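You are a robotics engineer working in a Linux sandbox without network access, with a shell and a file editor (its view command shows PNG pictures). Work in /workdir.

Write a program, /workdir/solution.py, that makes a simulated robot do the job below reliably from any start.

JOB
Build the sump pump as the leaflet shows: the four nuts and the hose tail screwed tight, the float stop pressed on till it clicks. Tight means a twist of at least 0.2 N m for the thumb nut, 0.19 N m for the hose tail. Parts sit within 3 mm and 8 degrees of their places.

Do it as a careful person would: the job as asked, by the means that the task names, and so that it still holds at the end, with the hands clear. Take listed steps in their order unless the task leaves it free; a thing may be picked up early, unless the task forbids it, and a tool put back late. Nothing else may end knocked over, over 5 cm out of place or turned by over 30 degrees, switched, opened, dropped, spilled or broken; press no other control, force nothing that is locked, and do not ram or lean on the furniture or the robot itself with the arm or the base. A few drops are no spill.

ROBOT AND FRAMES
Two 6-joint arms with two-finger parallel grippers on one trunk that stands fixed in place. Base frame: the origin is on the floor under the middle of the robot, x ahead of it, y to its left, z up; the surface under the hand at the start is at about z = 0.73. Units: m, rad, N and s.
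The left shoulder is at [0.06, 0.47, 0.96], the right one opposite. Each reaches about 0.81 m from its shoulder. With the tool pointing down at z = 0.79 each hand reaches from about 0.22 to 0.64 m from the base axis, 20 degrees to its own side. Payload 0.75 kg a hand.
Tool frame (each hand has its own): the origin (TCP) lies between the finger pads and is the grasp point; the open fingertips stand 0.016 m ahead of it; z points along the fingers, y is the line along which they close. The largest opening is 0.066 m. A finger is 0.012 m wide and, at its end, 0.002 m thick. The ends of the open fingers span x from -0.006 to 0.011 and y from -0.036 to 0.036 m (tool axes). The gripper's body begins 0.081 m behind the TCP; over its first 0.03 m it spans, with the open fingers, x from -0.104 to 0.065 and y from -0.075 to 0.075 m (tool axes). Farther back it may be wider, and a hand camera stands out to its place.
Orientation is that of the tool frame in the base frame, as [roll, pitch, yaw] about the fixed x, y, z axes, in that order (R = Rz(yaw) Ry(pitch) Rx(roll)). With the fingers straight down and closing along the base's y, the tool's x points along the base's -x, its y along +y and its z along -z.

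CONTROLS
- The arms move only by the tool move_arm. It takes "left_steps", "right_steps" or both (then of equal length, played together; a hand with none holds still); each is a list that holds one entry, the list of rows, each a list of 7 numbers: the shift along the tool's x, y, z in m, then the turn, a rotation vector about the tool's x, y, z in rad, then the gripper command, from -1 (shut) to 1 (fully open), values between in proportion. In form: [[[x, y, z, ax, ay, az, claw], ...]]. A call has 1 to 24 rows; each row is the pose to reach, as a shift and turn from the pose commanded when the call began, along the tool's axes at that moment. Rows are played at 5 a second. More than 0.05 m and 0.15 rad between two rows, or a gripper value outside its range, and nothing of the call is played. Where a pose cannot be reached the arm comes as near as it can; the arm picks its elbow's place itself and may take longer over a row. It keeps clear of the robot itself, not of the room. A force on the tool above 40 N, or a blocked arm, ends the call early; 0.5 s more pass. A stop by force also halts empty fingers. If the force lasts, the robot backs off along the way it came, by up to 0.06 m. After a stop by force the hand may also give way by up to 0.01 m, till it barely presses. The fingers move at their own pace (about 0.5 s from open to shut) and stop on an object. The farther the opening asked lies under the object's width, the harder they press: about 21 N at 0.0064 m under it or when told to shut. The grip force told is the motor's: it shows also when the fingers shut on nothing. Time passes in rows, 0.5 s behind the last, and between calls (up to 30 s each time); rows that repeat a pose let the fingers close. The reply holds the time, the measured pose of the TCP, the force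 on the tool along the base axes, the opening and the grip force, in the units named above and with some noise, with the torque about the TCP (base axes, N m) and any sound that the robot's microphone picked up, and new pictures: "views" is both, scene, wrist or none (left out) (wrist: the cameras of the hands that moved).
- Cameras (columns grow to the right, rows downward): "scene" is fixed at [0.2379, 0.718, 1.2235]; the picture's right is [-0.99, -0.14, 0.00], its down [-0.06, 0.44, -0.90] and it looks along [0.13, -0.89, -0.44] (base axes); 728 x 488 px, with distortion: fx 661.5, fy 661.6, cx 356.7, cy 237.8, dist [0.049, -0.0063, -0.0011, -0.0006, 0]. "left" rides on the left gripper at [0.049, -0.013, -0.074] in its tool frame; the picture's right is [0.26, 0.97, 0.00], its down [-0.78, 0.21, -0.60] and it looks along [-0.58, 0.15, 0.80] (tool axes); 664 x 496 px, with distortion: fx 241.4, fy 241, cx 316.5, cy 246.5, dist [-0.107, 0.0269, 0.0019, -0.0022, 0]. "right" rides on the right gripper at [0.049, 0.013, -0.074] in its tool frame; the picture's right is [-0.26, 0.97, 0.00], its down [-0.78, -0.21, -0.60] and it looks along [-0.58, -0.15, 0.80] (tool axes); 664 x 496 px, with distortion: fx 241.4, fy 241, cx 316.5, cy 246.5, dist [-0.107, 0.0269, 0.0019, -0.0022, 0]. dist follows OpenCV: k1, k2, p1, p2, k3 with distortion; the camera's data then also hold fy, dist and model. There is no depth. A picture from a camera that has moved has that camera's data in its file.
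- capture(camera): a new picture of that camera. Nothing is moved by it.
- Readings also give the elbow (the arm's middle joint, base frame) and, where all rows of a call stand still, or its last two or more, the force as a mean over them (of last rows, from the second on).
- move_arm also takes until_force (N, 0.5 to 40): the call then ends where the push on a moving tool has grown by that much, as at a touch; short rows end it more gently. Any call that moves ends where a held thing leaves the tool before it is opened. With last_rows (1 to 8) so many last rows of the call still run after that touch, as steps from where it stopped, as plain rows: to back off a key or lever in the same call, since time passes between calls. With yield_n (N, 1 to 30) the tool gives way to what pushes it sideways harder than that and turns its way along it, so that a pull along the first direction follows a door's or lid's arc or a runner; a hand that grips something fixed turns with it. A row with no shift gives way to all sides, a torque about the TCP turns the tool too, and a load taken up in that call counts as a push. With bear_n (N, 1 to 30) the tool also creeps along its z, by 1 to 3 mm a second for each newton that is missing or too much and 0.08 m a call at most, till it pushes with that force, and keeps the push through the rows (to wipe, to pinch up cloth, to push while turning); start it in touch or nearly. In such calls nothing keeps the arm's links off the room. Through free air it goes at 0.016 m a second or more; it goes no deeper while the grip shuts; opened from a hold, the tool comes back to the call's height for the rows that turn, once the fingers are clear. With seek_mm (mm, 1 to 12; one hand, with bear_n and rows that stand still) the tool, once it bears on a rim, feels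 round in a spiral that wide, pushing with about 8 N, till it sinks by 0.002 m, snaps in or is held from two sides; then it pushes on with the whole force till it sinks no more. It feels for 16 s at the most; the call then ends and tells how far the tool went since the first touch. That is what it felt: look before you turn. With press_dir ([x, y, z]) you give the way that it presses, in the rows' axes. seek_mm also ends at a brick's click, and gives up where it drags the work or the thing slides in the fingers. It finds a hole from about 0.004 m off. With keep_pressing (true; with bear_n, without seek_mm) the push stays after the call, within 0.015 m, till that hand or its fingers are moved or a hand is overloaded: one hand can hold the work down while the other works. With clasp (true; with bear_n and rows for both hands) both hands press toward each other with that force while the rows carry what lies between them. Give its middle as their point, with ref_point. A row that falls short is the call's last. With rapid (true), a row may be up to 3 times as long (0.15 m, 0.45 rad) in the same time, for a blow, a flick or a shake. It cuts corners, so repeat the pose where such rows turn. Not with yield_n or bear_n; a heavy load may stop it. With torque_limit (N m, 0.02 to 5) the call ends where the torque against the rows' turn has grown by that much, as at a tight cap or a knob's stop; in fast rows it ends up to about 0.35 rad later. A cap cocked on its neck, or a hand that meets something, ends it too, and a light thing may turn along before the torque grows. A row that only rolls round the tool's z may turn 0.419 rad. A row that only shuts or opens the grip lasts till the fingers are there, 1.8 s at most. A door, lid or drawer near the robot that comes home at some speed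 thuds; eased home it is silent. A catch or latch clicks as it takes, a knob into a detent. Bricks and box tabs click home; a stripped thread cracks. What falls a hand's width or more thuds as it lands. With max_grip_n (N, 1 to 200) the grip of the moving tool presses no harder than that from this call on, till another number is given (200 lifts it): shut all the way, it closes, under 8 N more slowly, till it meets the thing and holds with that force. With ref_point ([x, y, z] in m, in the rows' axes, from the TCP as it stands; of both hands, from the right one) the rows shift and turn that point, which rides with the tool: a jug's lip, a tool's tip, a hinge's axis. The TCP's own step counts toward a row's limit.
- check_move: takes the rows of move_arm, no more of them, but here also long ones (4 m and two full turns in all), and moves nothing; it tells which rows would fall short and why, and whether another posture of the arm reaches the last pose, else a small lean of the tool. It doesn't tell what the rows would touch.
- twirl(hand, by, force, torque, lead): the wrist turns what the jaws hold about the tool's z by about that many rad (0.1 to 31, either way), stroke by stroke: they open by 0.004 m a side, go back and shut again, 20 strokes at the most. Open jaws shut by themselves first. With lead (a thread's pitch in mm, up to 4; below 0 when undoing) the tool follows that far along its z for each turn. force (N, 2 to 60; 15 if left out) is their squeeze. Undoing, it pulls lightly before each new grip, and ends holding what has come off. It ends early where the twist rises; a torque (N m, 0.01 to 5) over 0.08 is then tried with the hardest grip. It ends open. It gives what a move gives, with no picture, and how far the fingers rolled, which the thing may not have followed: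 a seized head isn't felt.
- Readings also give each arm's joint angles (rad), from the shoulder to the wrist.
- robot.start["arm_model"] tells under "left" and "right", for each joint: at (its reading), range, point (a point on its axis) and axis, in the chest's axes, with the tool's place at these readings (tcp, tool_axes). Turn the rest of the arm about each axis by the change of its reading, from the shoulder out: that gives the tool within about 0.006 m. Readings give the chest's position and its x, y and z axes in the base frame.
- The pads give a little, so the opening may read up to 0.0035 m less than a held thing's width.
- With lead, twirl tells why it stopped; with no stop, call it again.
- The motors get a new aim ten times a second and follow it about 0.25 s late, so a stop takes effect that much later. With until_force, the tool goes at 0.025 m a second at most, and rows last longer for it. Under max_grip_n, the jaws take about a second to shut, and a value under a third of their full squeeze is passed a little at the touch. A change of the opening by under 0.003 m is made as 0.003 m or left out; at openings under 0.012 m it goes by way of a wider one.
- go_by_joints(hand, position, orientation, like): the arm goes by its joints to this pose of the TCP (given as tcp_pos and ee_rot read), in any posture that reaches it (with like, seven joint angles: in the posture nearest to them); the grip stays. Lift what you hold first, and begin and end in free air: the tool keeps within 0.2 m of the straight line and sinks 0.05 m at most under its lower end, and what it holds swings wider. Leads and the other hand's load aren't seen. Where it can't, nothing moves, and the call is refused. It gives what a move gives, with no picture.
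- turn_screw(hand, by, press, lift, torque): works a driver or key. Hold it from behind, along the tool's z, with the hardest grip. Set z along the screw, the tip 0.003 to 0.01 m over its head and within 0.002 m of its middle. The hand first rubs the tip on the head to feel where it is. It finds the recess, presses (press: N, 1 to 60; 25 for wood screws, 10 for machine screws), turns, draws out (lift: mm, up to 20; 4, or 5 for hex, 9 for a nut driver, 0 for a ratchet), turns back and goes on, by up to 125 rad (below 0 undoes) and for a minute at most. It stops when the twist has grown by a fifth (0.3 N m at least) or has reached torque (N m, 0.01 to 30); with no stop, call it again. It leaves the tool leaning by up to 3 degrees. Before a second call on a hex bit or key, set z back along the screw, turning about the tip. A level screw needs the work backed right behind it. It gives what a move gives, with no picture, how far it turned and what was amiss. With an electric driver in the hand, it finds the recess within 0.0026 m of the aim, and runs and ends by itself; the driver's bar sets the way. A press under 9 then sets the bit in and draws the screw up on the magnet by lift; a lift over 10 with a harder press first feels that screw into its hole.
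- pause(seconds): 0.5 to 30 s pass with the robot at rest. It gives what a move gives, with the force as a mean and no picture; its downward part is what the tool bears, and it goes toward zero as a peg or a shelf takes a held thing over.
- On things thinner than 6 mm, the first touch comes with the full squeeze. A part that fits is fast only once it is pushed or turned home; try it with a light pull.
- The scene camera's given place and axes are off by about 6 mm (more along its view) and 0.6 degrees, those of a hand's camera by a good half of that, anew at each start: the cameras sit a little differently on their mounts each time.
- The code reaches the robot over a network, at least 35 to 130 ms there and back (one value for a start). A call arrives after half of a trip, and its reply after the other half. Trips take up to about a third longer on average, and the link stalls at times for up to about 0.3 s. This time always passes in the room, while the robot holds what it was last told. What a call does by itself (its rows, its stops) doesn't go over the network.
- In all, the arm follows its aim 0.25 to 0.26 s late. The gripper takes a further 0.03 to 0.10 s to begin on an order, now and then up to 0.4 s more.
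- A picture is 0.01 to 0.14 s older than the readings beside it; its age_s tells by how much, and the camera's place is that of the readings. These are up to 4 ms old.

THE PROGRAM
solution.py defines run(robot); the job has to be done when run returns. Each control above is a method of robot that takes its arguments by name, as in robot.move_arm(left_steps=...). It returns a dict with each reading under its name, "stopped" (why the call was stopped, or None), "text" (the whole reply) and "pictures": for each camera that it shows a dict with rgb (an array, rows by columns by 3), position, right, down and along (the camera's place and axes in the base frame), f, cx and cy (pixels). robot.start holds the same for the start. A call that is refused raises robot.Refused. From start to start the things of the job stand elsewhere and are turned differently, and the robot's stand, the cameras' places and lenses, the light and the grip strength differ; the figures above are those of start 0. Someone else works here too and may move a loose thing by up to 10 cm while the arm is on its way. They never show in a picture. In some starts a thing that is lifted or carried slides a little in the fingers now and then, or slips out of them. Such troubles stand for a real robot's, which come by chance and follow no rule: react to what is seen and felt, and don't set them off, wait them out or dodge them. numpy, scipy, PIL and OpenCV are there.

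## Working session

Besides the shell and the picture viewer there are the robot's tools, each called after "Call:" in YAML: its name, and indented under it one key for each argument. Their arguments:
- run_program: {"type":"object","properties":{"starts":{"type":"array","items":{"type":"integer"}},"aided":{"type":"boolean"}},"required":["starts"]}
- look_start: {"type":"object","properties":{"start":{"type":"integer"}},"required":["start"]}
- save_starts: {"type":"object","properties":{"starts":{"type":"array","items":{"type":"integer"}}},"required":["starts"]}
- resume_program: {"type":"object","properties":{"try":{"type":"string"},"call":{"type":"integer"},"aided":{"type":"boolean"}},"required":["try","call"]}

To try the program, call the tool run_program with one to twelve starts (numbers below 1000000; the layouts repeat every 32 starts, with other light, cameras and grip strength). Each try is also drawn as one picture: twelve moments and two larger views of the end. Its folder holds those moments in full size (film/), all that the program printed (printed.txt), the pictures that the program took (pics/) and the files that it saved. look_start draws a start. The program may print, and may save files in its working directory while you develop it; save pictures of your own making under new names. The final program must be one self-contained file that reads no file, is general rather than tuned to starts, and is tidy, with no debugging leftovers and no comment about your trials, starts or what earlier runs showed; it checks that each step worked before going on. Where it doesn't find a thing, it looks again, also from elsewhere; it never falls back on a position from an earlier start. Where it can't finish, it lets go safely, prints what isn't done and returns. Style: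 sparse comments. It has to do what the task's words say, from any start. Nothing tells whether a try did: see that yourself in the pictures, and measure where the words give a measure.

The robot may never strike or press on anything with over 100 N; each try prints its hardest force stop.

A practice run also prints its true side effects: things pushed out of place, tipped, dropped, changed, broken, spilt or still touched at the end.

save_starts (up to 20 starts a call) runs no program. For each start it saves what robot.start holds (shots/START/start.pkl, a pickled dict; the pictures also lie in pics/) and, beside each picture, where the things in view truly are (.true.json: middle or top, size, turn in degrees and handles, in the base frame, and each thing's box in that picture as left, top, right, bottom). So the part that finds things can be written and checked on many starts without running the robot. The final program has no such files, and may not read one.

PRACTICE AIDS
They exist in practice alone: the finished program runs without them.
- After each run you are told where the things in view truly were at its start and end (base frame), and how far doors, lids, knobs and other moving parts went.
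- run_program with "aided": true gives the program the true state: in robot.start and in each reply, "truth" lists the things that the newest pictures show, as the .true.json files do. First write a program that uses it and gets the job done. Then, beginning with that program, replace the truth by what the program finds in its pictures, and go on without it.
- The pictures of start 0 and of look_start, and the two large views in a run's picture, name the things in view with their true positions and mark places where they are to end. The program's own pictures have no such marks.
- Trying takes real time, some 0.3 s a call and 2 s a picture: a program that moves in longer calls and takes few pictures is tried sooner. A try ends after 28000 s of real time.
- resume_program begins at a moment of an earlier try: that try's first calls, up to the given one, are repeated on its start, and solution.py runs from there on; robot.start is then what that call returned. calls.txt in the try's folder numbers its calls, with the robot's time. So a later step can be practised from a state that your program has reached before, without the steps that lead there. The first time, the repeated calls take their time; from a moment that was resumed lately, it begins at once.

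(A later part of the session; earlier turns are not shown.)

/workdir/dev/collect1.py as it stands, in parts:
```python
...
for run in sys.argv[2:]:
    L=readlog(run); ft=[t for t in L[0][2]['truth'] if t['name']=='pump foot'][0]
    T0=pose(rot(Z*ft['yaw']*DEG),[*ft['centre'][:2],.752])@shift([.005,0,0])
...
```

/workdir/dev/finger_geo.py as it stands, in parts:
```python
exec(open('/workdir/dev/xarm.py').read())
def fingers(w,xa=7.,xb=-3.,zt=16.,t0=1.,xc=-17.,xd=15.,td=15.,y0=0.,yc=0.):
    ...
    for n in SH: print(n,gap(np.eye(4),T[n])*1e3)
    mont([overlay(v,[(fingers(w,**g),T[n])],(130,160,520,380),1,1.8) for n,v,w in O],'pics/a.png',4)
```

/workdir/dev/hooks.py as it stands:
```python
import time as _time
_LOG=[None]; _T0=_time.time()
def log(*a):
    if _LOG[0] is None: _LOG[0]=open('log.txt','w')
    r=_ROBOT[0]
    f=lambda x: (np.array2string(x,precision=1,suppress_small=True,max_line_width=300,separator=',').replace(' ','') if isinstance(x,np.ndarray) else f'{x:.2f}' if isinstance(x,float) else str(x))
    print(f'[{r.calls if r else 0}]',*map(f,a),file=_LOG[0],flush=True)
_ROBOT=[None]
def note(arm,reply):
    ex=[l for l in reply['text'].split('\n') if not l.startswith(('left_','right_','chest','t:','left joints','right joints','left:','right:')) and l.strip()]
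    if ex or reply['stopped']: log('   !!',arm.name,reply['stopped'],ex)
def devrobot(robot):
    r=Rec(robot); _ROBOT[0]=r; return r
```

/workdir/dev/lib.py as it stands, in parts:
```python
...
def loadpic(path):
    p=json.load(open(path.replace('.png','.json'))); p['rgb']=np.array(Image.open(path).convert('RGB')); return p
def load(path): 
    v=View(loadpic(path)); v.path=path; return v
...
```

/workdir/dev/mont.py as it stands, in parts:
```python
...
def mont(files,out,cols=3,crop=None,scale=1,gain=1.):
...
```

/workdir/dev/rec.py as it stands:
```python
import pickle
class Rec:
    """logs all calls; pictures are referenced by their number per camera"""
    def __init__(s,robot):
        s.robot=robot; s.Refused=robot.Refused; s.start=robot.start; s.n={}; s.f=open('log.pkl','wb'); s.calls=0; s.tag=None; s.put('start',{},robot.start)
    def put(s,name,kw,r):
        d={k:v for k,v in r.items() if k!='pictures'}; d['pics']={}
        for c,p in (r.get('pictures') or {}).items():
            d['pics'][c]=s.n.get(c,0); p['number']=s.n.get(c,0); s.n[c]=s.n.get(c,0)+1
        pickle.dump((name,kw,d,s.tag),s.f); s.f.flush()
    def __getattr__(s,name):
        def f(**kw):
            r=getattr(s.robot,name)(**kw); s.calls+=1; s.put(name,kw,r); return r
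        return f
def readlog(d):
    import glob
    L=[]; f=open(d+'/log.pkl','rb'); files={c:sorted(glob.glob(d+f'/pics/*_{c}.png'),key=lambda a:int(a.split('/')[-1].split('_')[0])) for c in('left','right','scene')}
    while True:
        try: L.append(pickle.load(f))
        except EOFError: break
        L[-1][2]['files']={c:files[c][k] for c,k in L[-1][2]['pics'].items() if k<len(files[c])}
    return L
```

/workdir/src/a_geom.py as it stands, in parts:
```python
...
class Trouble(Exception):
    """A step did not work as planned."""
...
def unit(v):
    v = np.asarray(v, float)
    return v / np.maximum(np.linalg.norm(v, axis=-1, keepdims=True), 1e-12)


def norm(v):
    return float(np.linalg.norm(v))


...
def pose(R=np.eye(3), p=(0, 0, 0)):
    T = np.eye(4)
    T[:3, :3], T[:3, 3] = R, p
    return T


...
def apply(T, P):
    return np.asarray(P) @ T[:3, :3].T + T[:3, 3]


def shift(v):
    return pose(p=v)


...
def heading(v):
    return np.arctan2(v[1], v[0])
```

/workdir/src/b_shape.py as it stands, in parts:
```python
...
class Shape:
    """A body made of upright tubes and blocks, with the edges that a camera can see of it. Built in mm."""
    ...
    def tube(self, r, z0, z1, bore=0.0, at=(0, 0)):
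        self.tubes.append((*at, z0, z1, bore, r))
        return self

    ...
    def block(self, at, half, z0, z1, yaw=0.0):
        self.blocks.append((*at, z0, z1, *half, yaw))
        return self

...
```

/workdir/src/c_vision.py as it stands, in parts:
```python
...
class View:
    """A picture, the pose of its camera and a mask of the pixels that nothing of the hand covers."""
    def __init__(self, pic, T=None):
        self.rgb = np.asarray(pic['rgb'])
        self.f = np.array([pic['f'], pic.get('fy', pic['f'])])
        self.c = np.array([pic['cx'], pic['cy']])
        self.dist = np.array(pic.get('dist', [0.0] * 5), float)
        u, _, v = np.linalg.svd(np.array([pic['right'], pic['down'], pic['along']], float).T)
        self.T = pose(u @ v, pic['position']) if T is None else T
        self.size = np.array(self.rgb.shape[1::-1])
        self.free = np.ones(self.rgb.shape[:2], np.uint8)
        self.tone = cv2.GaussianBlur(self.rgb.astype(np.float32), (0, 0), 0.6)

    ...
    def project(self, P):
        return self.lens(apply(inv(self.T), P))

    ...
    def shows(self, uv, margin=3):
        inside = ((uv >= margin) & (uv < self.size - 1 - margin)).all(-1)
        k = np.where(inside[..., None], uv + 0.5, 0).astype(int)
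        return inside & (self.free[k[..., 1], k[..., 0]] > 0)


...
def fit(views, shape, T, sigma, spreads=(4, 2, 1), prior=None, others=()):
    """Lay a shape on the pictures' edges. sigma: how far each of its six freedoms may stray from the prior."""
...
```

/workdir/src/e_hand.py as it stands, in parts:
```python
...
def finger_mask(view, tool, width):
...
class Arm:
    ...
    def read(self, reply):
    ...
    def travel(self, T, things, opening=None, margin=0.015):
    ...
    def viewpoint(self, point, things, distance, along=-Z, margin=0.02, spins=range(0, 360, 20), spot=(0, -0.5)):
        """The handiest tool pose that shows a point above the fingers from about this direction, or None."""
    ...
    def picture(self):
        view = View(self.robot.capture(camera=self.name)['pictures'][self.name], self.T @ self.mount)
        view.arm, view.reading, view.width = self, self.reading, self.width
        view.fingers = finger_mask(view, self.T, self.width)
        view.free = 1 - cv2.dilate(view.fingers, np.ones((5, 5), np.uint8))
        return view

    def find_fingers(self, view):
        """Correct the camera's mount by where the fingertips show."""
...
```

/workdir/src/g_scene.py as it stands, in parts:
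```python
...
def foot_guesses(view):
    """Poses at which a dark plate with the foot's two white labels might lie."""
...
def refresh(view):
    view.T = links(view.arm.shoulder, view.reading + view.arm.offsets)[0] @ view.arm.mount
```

```bash
cd /workdir; export OMP_NUM_THREADS=1 OPENBLAS_NUM_THREADS=1
cat > src/h_bench.py <<'E'


# ---------------------------------------------------------------- the bench

class Bench:
    """The two arms and what is known about the things in front of them."""

    def __init__(self, robot):
        self.robot = robot
        self.arms = [Arm(robot, 'right'), Arm(robot, 'left')]
        self.foot, self.sights = None, []
        self.unknown = [(Shape().block((450, 0), (400, 900), 0, 850), np.eye(4)), self.leaflet(0.66)]

    @staticmethod
    def leaflet(x, y=0.0, yaw=0.0):
        return Shape().block((100, 0), (100, 900), -50, 320), pose(rot(Z * yaw) @ rot(Y * 0.4), (x, y, TABLE))

    def things(self, but=()):
        return self.unknown

    def use(self, arm):
        """Get the other arm out of this one's way."""
        for other in self.arms:
            if other is not arm:
                self.park(other)
        return arm

    def park(self, arm):
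        T = pose(DOWN, arm.shoulder + (0.27, 0, 0.02))
        if norm(arm.T[:3, 3] - T[:3, 3]) > 0.03:
            arm.travel(T, self.things())

    def look(self, arm, point, distance, along=-Z, **options):
        T = arm.viewpoint(point, self.things(), distance, along, **options)
        if T is not None:
            self.use(arm).travel(T, self.things())
            return arm.picture()

    def nearest(self, point):
        return min(self.arms, key=lambda arm: norm(point - arm.shoulder))

    def sight_foot(self, view):
        """Find the foot in a picture and improve the arms' calibration by it."""
        known = self.foot is not None and any(v.arm is view.arm for v, _, _ in self.sights)
        starts = [self.foot] if known else [T for _, T in foot_guesses(view)]
        best = max((fit([view], FOOT, T, [0.02] * 3 + [0.06] * 3, (8, 6, 4, 2, 1, 1)) for T in starts),
                   key=lambda f: f.score)
        log('foot', view.arm.name, best.score, best.count)  #D
        if best.score > 0.55 and best.count > 170:
            self.sights.append((view, inv(view.T) @ best.T, best.cov))
            self.foot = calibrate(self.arms, best.T if self.foot is None else self.foot, self.sights)
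            return True

    def calibrate(self):
        for arm in self.arms:
            spots = [(0.42, -0.08), (0.42, 0.04), (0.42, -0.22), (0.32, -0.08), (0.52, -0.08), (0.42, 0.2)]
            view, fingers, foot = arm.picture(), False, False
            for spot in spots:
                if view:
                    fingers = fingers or arm.find_fingers(view)
                    refresh(view)
                    foot = foot or (fingers and self.sight_foot(view))
                if foot:
                    break
                view = self.look(arm, np.array([*spot, PLATE]), 0.3)
            else:
                raise Trouble('the pump foot was not found')
            out = unit((self.foot[:3, 3] - arm.shoulder) * (1, 1, 0))
            for spin, along in ((0, 0.5 * out), (90, 0.5 * np.cross(Z, out)), (150, 0 * out), (-90, 0.4 * out)):
                view = self.look(arm, self.foot[:3, 3], 0.24, along - Z, spins=(spin, spin - 30, spin + 30))
                if view:
                    self.sight_foot(view)

    def survey(self):
        views = []
        for k, y in enumerate((0.32, 0.12, -0.1, -0.31, -0.52)):
            for x in (0.29, 0.44, 0.59)[::1 if k % 2 else -1]:
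                point = np.array([x, y, BOARD])
                views.append(self.look(self.nearest(point), point, 0.25))
        return [v for v in views if v]
E
cat >> dev/xarm.py <<'E'
def packview(v):
    return dict(n=v.arm.name,number=v.number,T=v.T,reading=v.reading,width=v.width,mount=v.arm.mount,offsets=v.arm.offsets.copy())
def unpack(run,p):
    files=sorted(glob.glob(run+f"/pics/*_{p['n']}.png"),key=lambda a:int(a.split('/')[-1].split('_')[0]))
    path=files[p['number']]; v=View(loadpic(path),p['T']); v.path=path; v.width=p['width']; v.tool=p['T']@inv(p['mount'])
    v.fingers=finger_mask(v,v.tool,v.width); v.free=1-cv2.dilate(v.fingers,np.ones((5,5),np.uint8)); return v
E
python3 - <<'E'
s=open('/workdir/src/c_vision.py').read()
s=s.replace("        self.rgb = np.asarray(pic['rgb'])\n","        self.rgb = np.asarray(pic['rgb'])\n        self.number = pic.get('number')  #D\n")
open('/workdir/src/c_vision.py','w').write(s)
E
cat > solution.py <<'E'
exec(open('/workdir/dev/xarm.py').read())
def run(robot):
    robot=devrobot(robot); b=Bench(robot); things={}
    def learn(r):
        for t in r.get('truth',[]): things[(t['name'],tuple(np.round(t['centre'],2)))]=t
    put=robot.put
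    def put2(name,kw,r): learn(r); put(name,kw,r)
    robot.put=put2; learn(robot.start)
    b.calibrate(); S=b.survey(); C=[]
    tall=[]
    for t in things.values():
        r=min(max(t['size'][:2])/2*1e3,130); tall.append((Shape().tube(r+5,0,t['foot_top_z'][1]*1e3+5),shift([*t['centre'][:2],0])))
    b.unknown=[(Shape().block((450,0),(400,900),0,760),np.eye(4)),b.unknown[1]]+tall
    for t in sorted(things.values(),key=lambda t:t['centre'][1]):
        if t['name'] in('pump foot',): continue
        p=np.array(t['centre']); 
        for d in (.14,.17,.2,.24):
            v=b.look(b.nearest(p),p,d+(.04 if max(t['size'])>.1 else 0))
            if v: C.append((t,v)); break
    pickle.dump(dict(things=list(things.values()),foot=b.foot,survey=[packview(v) for v in S],close=[(t,packview(v)) for t,v in C]),open('data.pkl','wb'))
E
```

```text
(no output)
```

Call:
run_program:
  starts: [0,2]
  aided: true

```text
start 0: the program ran to its end; ended at 159 s after 88 calls; force stops 0; side effects: none; picture: runs/014_start0/film.png
truly, at the start (base frame, m): pump foot middle [0.427, -0.157, 0.794], turned -89.0 degrees; inlet screen middle [0.55, -0.043, 0.75], turned -95.0 degrees; ceramic shaft middle [0.571, -0.1, 0.779], turned -89.0 degrees; thrust bush middle [0.319, -0.136, 0.746], turned 70.0 degrees; pump casing middle [0.581, 0.185, 0.764], turned 168.0 degrees; impeller middle [0.536, -0.171, 0.764], turned 13.0 degrees; casing seal middle [0.569, -0.31, 0.754], turned -89.0 degrees; pump motor middle [0.543, -0.533, 0.781], turned 164.0 degrees; stud washer middle [0.425, 0.01, 0.751], turned -89.0 degrees; stud washer middle [0.425, 0.062, 0.751], turned -89.0 degrees; stud washer middle [0.37, 0.01, 0.751], turned -89.0 degrees;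 stud washer middle [0.37, 0.062, 0.751], turned -89.0 degrees; check valve middle [0.316, 0.163, 0.759], turned 38.0 degrees; switch float middle [0.415, -0.515, 0.76], turned -21.0 degrees; thumb nut middle [0.336, -0.453, 0.749], turned -96.0 degrees; thumb nut middle [0.392, -0.398, 0.749], turned 144.0 degrees
truly, at the end (base frame, m): pump foot middle [0.427, -0.157, 0.794], turned -89.0 degrees; inlet screen middle [0.55, -0.043, 0.75], turned -95.0 degrees; ceramic shaft middle [0.571, -0.1, 0.779], turned -89.0 degrees; thrust bush middle [0.319, -0.136, 0.746], turned 70.0 degrees; pump casing middle [0.581, 0.185, 0.764], turned 168.0 degrees; impeller middle [0.536, -0.171, 0.764], turned 13.0 degrees; casing seal middle [0.569, -0.31, 0.754], turned -89.0 degrees; pump motor middle [0.543, -0.533, 0.781], turned 164.0 degrees; stud washer middle [0.425, 0.01, 0.751], turned -89.0 degrees; stud washer middle [0.425, 0.062, 0.751], turned -89.0 degrees; stud washer middle [0.37, 0.01, 0.751], turned -89.0 degrees; stud washer middle [0.37, 0.062, 0.751], turned -89.0 degrees; check valve middle [0.316, 0.163, 0.759], turned 38.0 degrees; switch float middle [0.415, -0.515, 0.76], turned -21.0 degrees; thumb nut middle [0.336, -0.453, 0.749], turned -96.0 degrees; thumb nut middle [0.392, -0.398, 0.749], turned 144.0 degrees

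start 2: the program ran to its end; ended at 172 s after 89 calls; force stops 0; side effects: none; picture: runs/014_start2/film.png
truly, at the start (base frame, m): pump foot middle [0.455, -0.077, 0.794], turned -90.0 degrees; inlet screen middle [0.316, 0.13, 0.748], turned -170.0 degrees; ceramic shaft middle [0.6, -0.021, 0.779], turned -90.0 degrees; thrust bush middle [0.558, -0.257, 0.746], turned -138.0 degrees; pump casing middle [0.56, 0.194, 0.764], turned -90.0 degrees; impeller middle [0.458, -0.317, 0.764], turned -38.0 degrees; casing seal middle [0.595, -0.231, 0.754], turned -90.0 degrees; pump motor middle [0.588, -0.447, 0.781], turned -12.0 degrees; stud washer middle [0.455, 0.09, 0.751], turned -90.0 degrees; stud washer middle [0.455, 0.142, 0.751], turned -90.0 degrees; stud washer middle [0.4, 0.09, 0.751], turned -90.0 degrees; stud washer middle [0.4, 0.142, 0.751], turned -90.0 degrees; check valve middle [0.678, 0.201, 0.737], turned -95.0 degrees; switch float middle [0.475, -0.451, 0.76], turned 76.0 degrees; thumb nut middle [0.589, -0.054, 0.749], turned 83.0 degrees; thumb nut middle [0.314, -0.056, 0.739], turned 118.0 degrees
truly, at the end (base frame, m): pump foot middle [0.455, -0.077, 0.794], turned -90.0 degrees; inlet screen middle [0.316, 0.13, 0.748], turned -170.0 degrees; ceramic shaft middle [0.6, -0.021, 0.779], turned -90.0 degrees; thrust bush middle [0.558, -0.257, 0.746], turned -138.0 degrees; pump casing middle [0.56, 0.194, 0.764], turned -90.0 degrees; impeller middle [0.458, -0.317, 0.764], turned -38.0 degrees; casing seal middle [0.595, -0.231, 0.754], turned -90.0 degrees; pump motor middle [0.588, -0.447, 0.781], turned -12.0 degrees; stud washer middle [0.455, 0.09, 0.751], turned -90.0 degrees; stud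 washer middle [0.455, 0.142, 0.751], turned -90.0 degrees; stud washer middle [0.4, 0.09, 0.751], turned -90.0 degrees; stud washer middle [0.4, 0.142, 0.751], turned -90.0 degrees; check valve middle [0.678, 0.201, 0.737], turned -95.0 degrees; switch float middle [0.475, -0.451, 0.76], turned 76.0 degrees; thumb nut middle [0.589, -0.054, 0.749], turned 83.0 degrees; thumb nut middle [0.314, -0.056, 0.739], turned 118.0 degrees
```

```bash
cd /workdir; for d in $(ls -d runs/* | tail -2); do cat $d/log.txt | cut -c1-200 | head -40; done
```

```text
[1] foot right 0.75 271.84
[1] calib 1 [-10.4,-36.1,-0.1,0.7,-0.1,-0.5] [-0.,-0.1,-0.1,3.8,2.6,0.,0.,0.,0.,0.,0.,0.] rms 0.22
[6] foot right 0.76 400.76
[6] calib 2 [1.,-2.1,0.,0.1,-0.5,-4.8] [-0.,-0.1,-0.2,3.9,3.,0.2,0.,0.,0.,0.,0.,0.] rms 0.13
[8] foot right 0.78 341.48
[8] calib 3 [1.,-0.7,-0.,0.4,-1.8,1.4] [0.,-0.2,-0.1,3.9,3.1,0.1,0.,0.,0.,0.,0.,0.] rms 0.26
[11] foot right 0.74 408.42
[11] calib 4 [1.2,-1.4,0.,0.5,-4.1,5.1] [-0.,-0.4,0.1,3.8,3.2,-0.2,0.,0.,0.,0.,0.,0.] rms 0.27
[12] foot left 0.13 263.42
[15] foot left 0.67 212.90
[15] calib 5 [8.3,7.7,0.1,-0.6,-3.3,-26.8] [-1.4,-0.3,-0.,3.9,3.2,-0.,-0.7,-0.,0.2,0.4,-0.5,0.] rms 0.36
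[17] foot left 0.71 425.59
[17] calib 6 [2.5,2.,0.2,0.3,-2.9,-2.9] [-1.7,-0.4,0.,3.8,3.2,-0.2,-1.2,-0.,0.1,1.3,-1.,-0.5] rms 0.35
[20] foot left 0.70 394.58
[20] calib 7 [0.3,0.7,0.3,3.9,-2.3,-0.3] [-1.8,-0.4,0.,3.8,3.2,-0.2,-1.4,-0.4,0.9,1.6,-1.7,-0.4] rms 0.54
[23] foot left 0.71 394.22
[23] calib 8 [0.3,0.3,0.4,4.9,-1.7,0.2] [-1.9,-0.4,0.,3.8,3.2,-0.3,-1.4,-0.2,0.5,1.7,-1.4,-0.5] rms 0.59
[1] foot right 0.72 219.21
[1] calib 1 [-25.4,3.4,0.,-0.1,-0.6,-2.3] [-0.,-0.,-0.1,2.3,-2.,-0.,0.,0.,0.,0.,0.,0.] rms 0.12
[6] foot right 0.73 395.08
[6] calib 2 [-4.3,1.1,-0.1,0.2,0.7,8.4] [-0.,0.,-0.,2.5,-2.6,-0.5,0.,0.,0.,0.,0.,0.] rms 0.21
[8] foot right 0.72 339.60
[8] calib 3 [1.6,-2.8,-0.1,-0.9,1.,-5.1] [-0.,-0.4,0.7,2.6,-2.8,-0.3,0.,0.,0.,0.,0.,0.] rms 0.38
[11] foot right 0.69 409.81
[11] calib 4 [0.,-0.9,-0.1,-2.8,1.,-0.5] [-0.,-0.4,0.6,2.7,-2.6,-0.2,0.,0.,0.,0.,0.,0.] rms 0.48
[12] foot left 0.30 55.15
[15] foot left 0.64 286.57
[15] calib 5 [2.6,1.5,-0.1,-0.1,0.1,-9.5] [-0.3,-0.4,0.7,2.6,-2.5,0.,0.2,-0.1,0.1,0.7,1.7,-1.5] rms 0.84
[17] foot left 0.64 415.65
[17] calib 6 [-0.7,-0.2,-0.5,-1.3,-0.9,5.] [-0.2,-0.4,0.7,2.6,-2.6,-0.2,1.,-0.1,0.1,-0.4,2.,-1.2] rms 0.56
[20] foot left 0.69 388.78
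[20] calib 7 [-2.4,-1.8,-0.2,-1.,1.8,2.9] [0.,-0.4,0.7,2.7,-2.6,-0.1,0.8,-0.5,0.6,-0.2,2.1,-1.6] rms 0.80
[23] foot left 0.63 404.32
[23] calib 8 [0.1,0.1,-0.3,-0.,1.4,-0.] [0.,-0.4,0.7,2.7,-2.6,-0.2,0.8,-0.5,0.7,-0.1,2.,-1.6] rms 0.77
```

```bash
cd /workdir; export OMP_NUM_THREADS=1 OPENBLAS_NUM_THREADS=1; cat >> dev/xarm.py <<'E'
def mosaic(views,z=.745,pitch=.001):
    xs=np.arange(.75,.18,-pitch); ys=np.arange(.48,-.72,-pitch); P=np.stack([*np.meshgrid(xs,ys,indexing='ij'),np.full((len(xs),len(ys)),z)],-1)
    out=np.zeros(P.shape[:2]+(3,),np.uint8); best=np.full(P.shape[:2],9.); cnt=np.zeros(P.shape[:2])
    for v in views:
        uv=v.project(P).astype(np.float32); d=np.linalg.norm(P-v.T[:3,3],axis=-1); ok=v.shows(uv,10)&(apply(inv(v.T),P)[...,2]>0.03); c=d*d/(v.T[2,3]-z); m=ok&(c<best); best[m]=c[m]; out[m]=cv2.remap(v.rgb,uv,None,1)[m]; cnt+=ok&(c<.45)
    return out,best,cnt
E
cat > /tmp/r.py <<'E'
exec(open('/workdir/dev/xarm.py').read())
for run in ('runs/014_start0','runs/014_start2'):
    D=pickle.load(open(run+'/data.pkl','rb')); V=[unpack(run,p) for p in D['survey']]
    print(len(V),len(D['close']),len(D['things']),apply(D['foot'],[-.005,0,0])*1e3,heading(D['foot'][:3,0])/DEG,[t['centre'] for t in D['things'] if t['name']=='pump foot'])
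    m,best,cnt=mosaic(V)
print({t['name']:t['size'] for t in D['things']})
mont([m,np.repeat(np.clip(cnt*50,0,255).astype(np.uint8)[...,None],3,2)[::2,::2]],'pics/a.png',1,gain=1.2)
Image.open('pics/a.png').crop((0,0,1200,860)).save('pics/a.png')
E
python3 /tmp/r.py
```

```text
15 15 16 [ 421.48 -160.62  754.37] -90.62967413592169 [[0.427, -0.157, 0.794]]
15 15 16 [455.47 -69.72 753.72] -89.15407457059517 [[0.455, -0.077, 0.794]]
{'pump foot': [0.24, 0.136, 0.105], 'inlet screen': [0.058, 0.058, 0.017], 'ceramic shaft': [0.008, 0.008, 0.074], 'thrust bush': [0.017, 0.017, 0.009], 'pump casing': [0.162, 0.112, 0.044], 'impeller': [0.044, 0.044, 0.044], 'casing seal': [0.059, 0.059, 0.005], 'pump motor': [0.116, 0.116, 0.078], 'stud washer': [0.018, 0.018, 0.002], 'check valve': [0.019, 0.019, 0.034], 'switch float': [0.042, 0.042, 0.036], 'thumb nut': [0.026, 0.026, 0.014]}
```

View /workdir/pics/a.png

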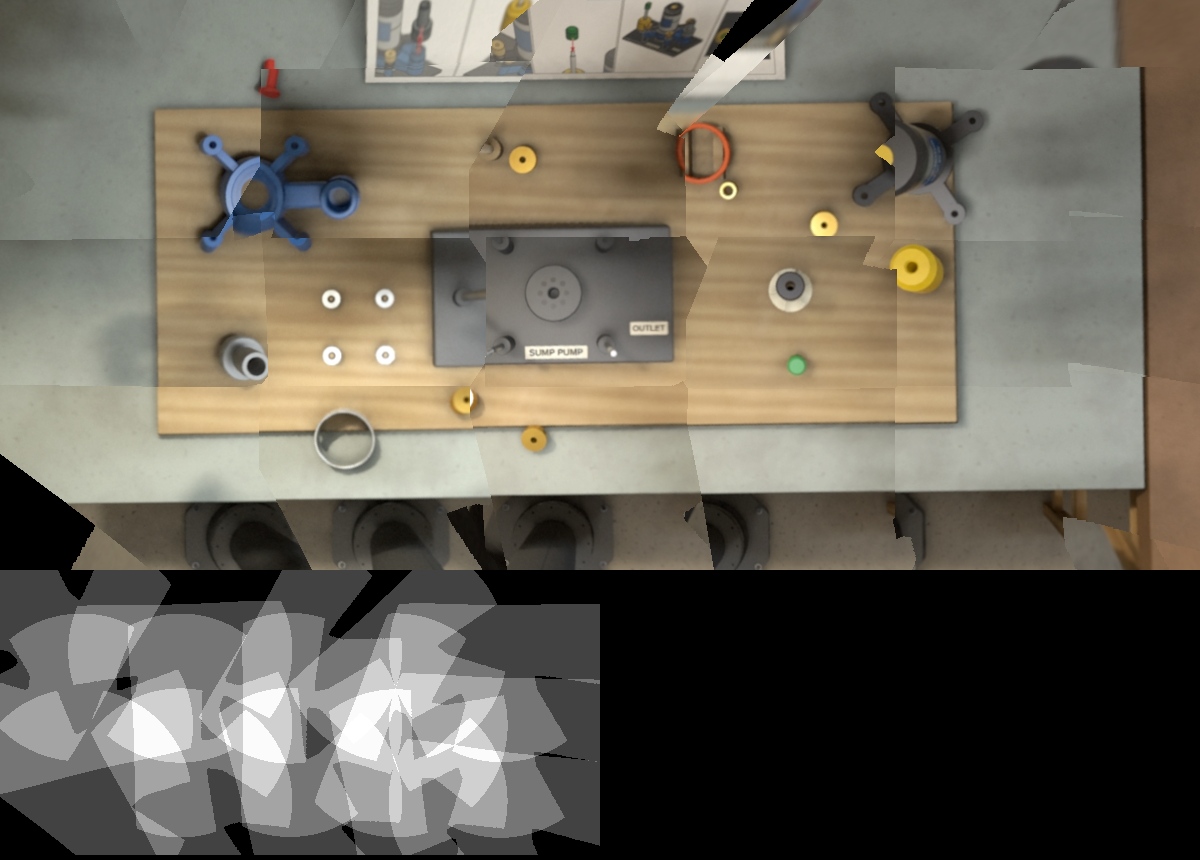

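```bash
cd /workdir; ls; wc -l src/* dev/* solution.py; ls runs; cat solution.py
```

```text
dev
pics
runs
shots
solution.py
src
start0
tools_truth.py
     89 src/a_geom.py
    184 src/b_shape.py
    134 src/c_vision.py
     47 src/d_kin.py
    236 src/e_hand.py
     20 src/f_parts.py
     68 src/g_scene.py
     80 src/h_bench.py
      0 dev/__pycache__
     26 dev/base0.py
     18 dev/cam.py
     24 dev/collect1.py
     53 dev/errfit.py
     37 dev/finger_geo.py
     42 dev/foot_g.pkl
     26 dev/foot_geo.py
     13 dev/hooks.py
     50 dev/lib.py
     24 dev/mont.py
     19 dev/plot.py
     22 dev/rec.py
     35 dev/sagfit.py
     46 dev/xarm.py
     20 solution.py
   1313 total
002_start1
004_start0
005_start0
006_start1
007_start0
008_start1
008_start22
008_start26
008_start6
009_start0
010_start0
011_start0
012_start0
013_start1
014_start0
014_start2
exec(open('/workdir/dev/xarm.py').read())
def run(robot):
    robot=devrobot(robot); b=Bench(robot); things={}
    def learn(r):
        for t in r.get('truth',[]): things[(t['name'],tuple(np.round(t['centre'],2)))]=t
    put=robot.put
    def put2(name,kw,r): learn(r); put(name,kw,r)
    robot.put=put2; learn(robot.start)
    b.calibrate(); S=b.survey(); C=[]
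    tall=[]
    for t in things.values():
        r=min(max(t['size'][:2])/2*1e3,130); tall.append((Shape().tube(r+5,0,t['foot_top_z'][1]*1e3+5),shift([*t['centre'][:2],0])))
    b.unknown=[(Shape().block((450,0),(400,900),0,760),np.eye(4)),b.unknown[1]]+tall
    for t in sorted(things.values(),key=lambda t:t['centre'][1]):
        if t['name'] in('pump foot',): continue
        p=np.array(t['centre']); 
        for d in (.14,.17,.2,.24):
            v=b.look(b.nearest(p),p,d+(.04 if max(t['size'])>.1 else 0))
            if v: C.append((t,v)); break
    pickle.dump(dict(things=list(things.values()),foot=b.foot,survey=[packview(v) for v in S],close=[(t,packview(v)) for t,v in C]),open('data.pkl','wb'))wc: dev/__pycache__: Is a directory
```

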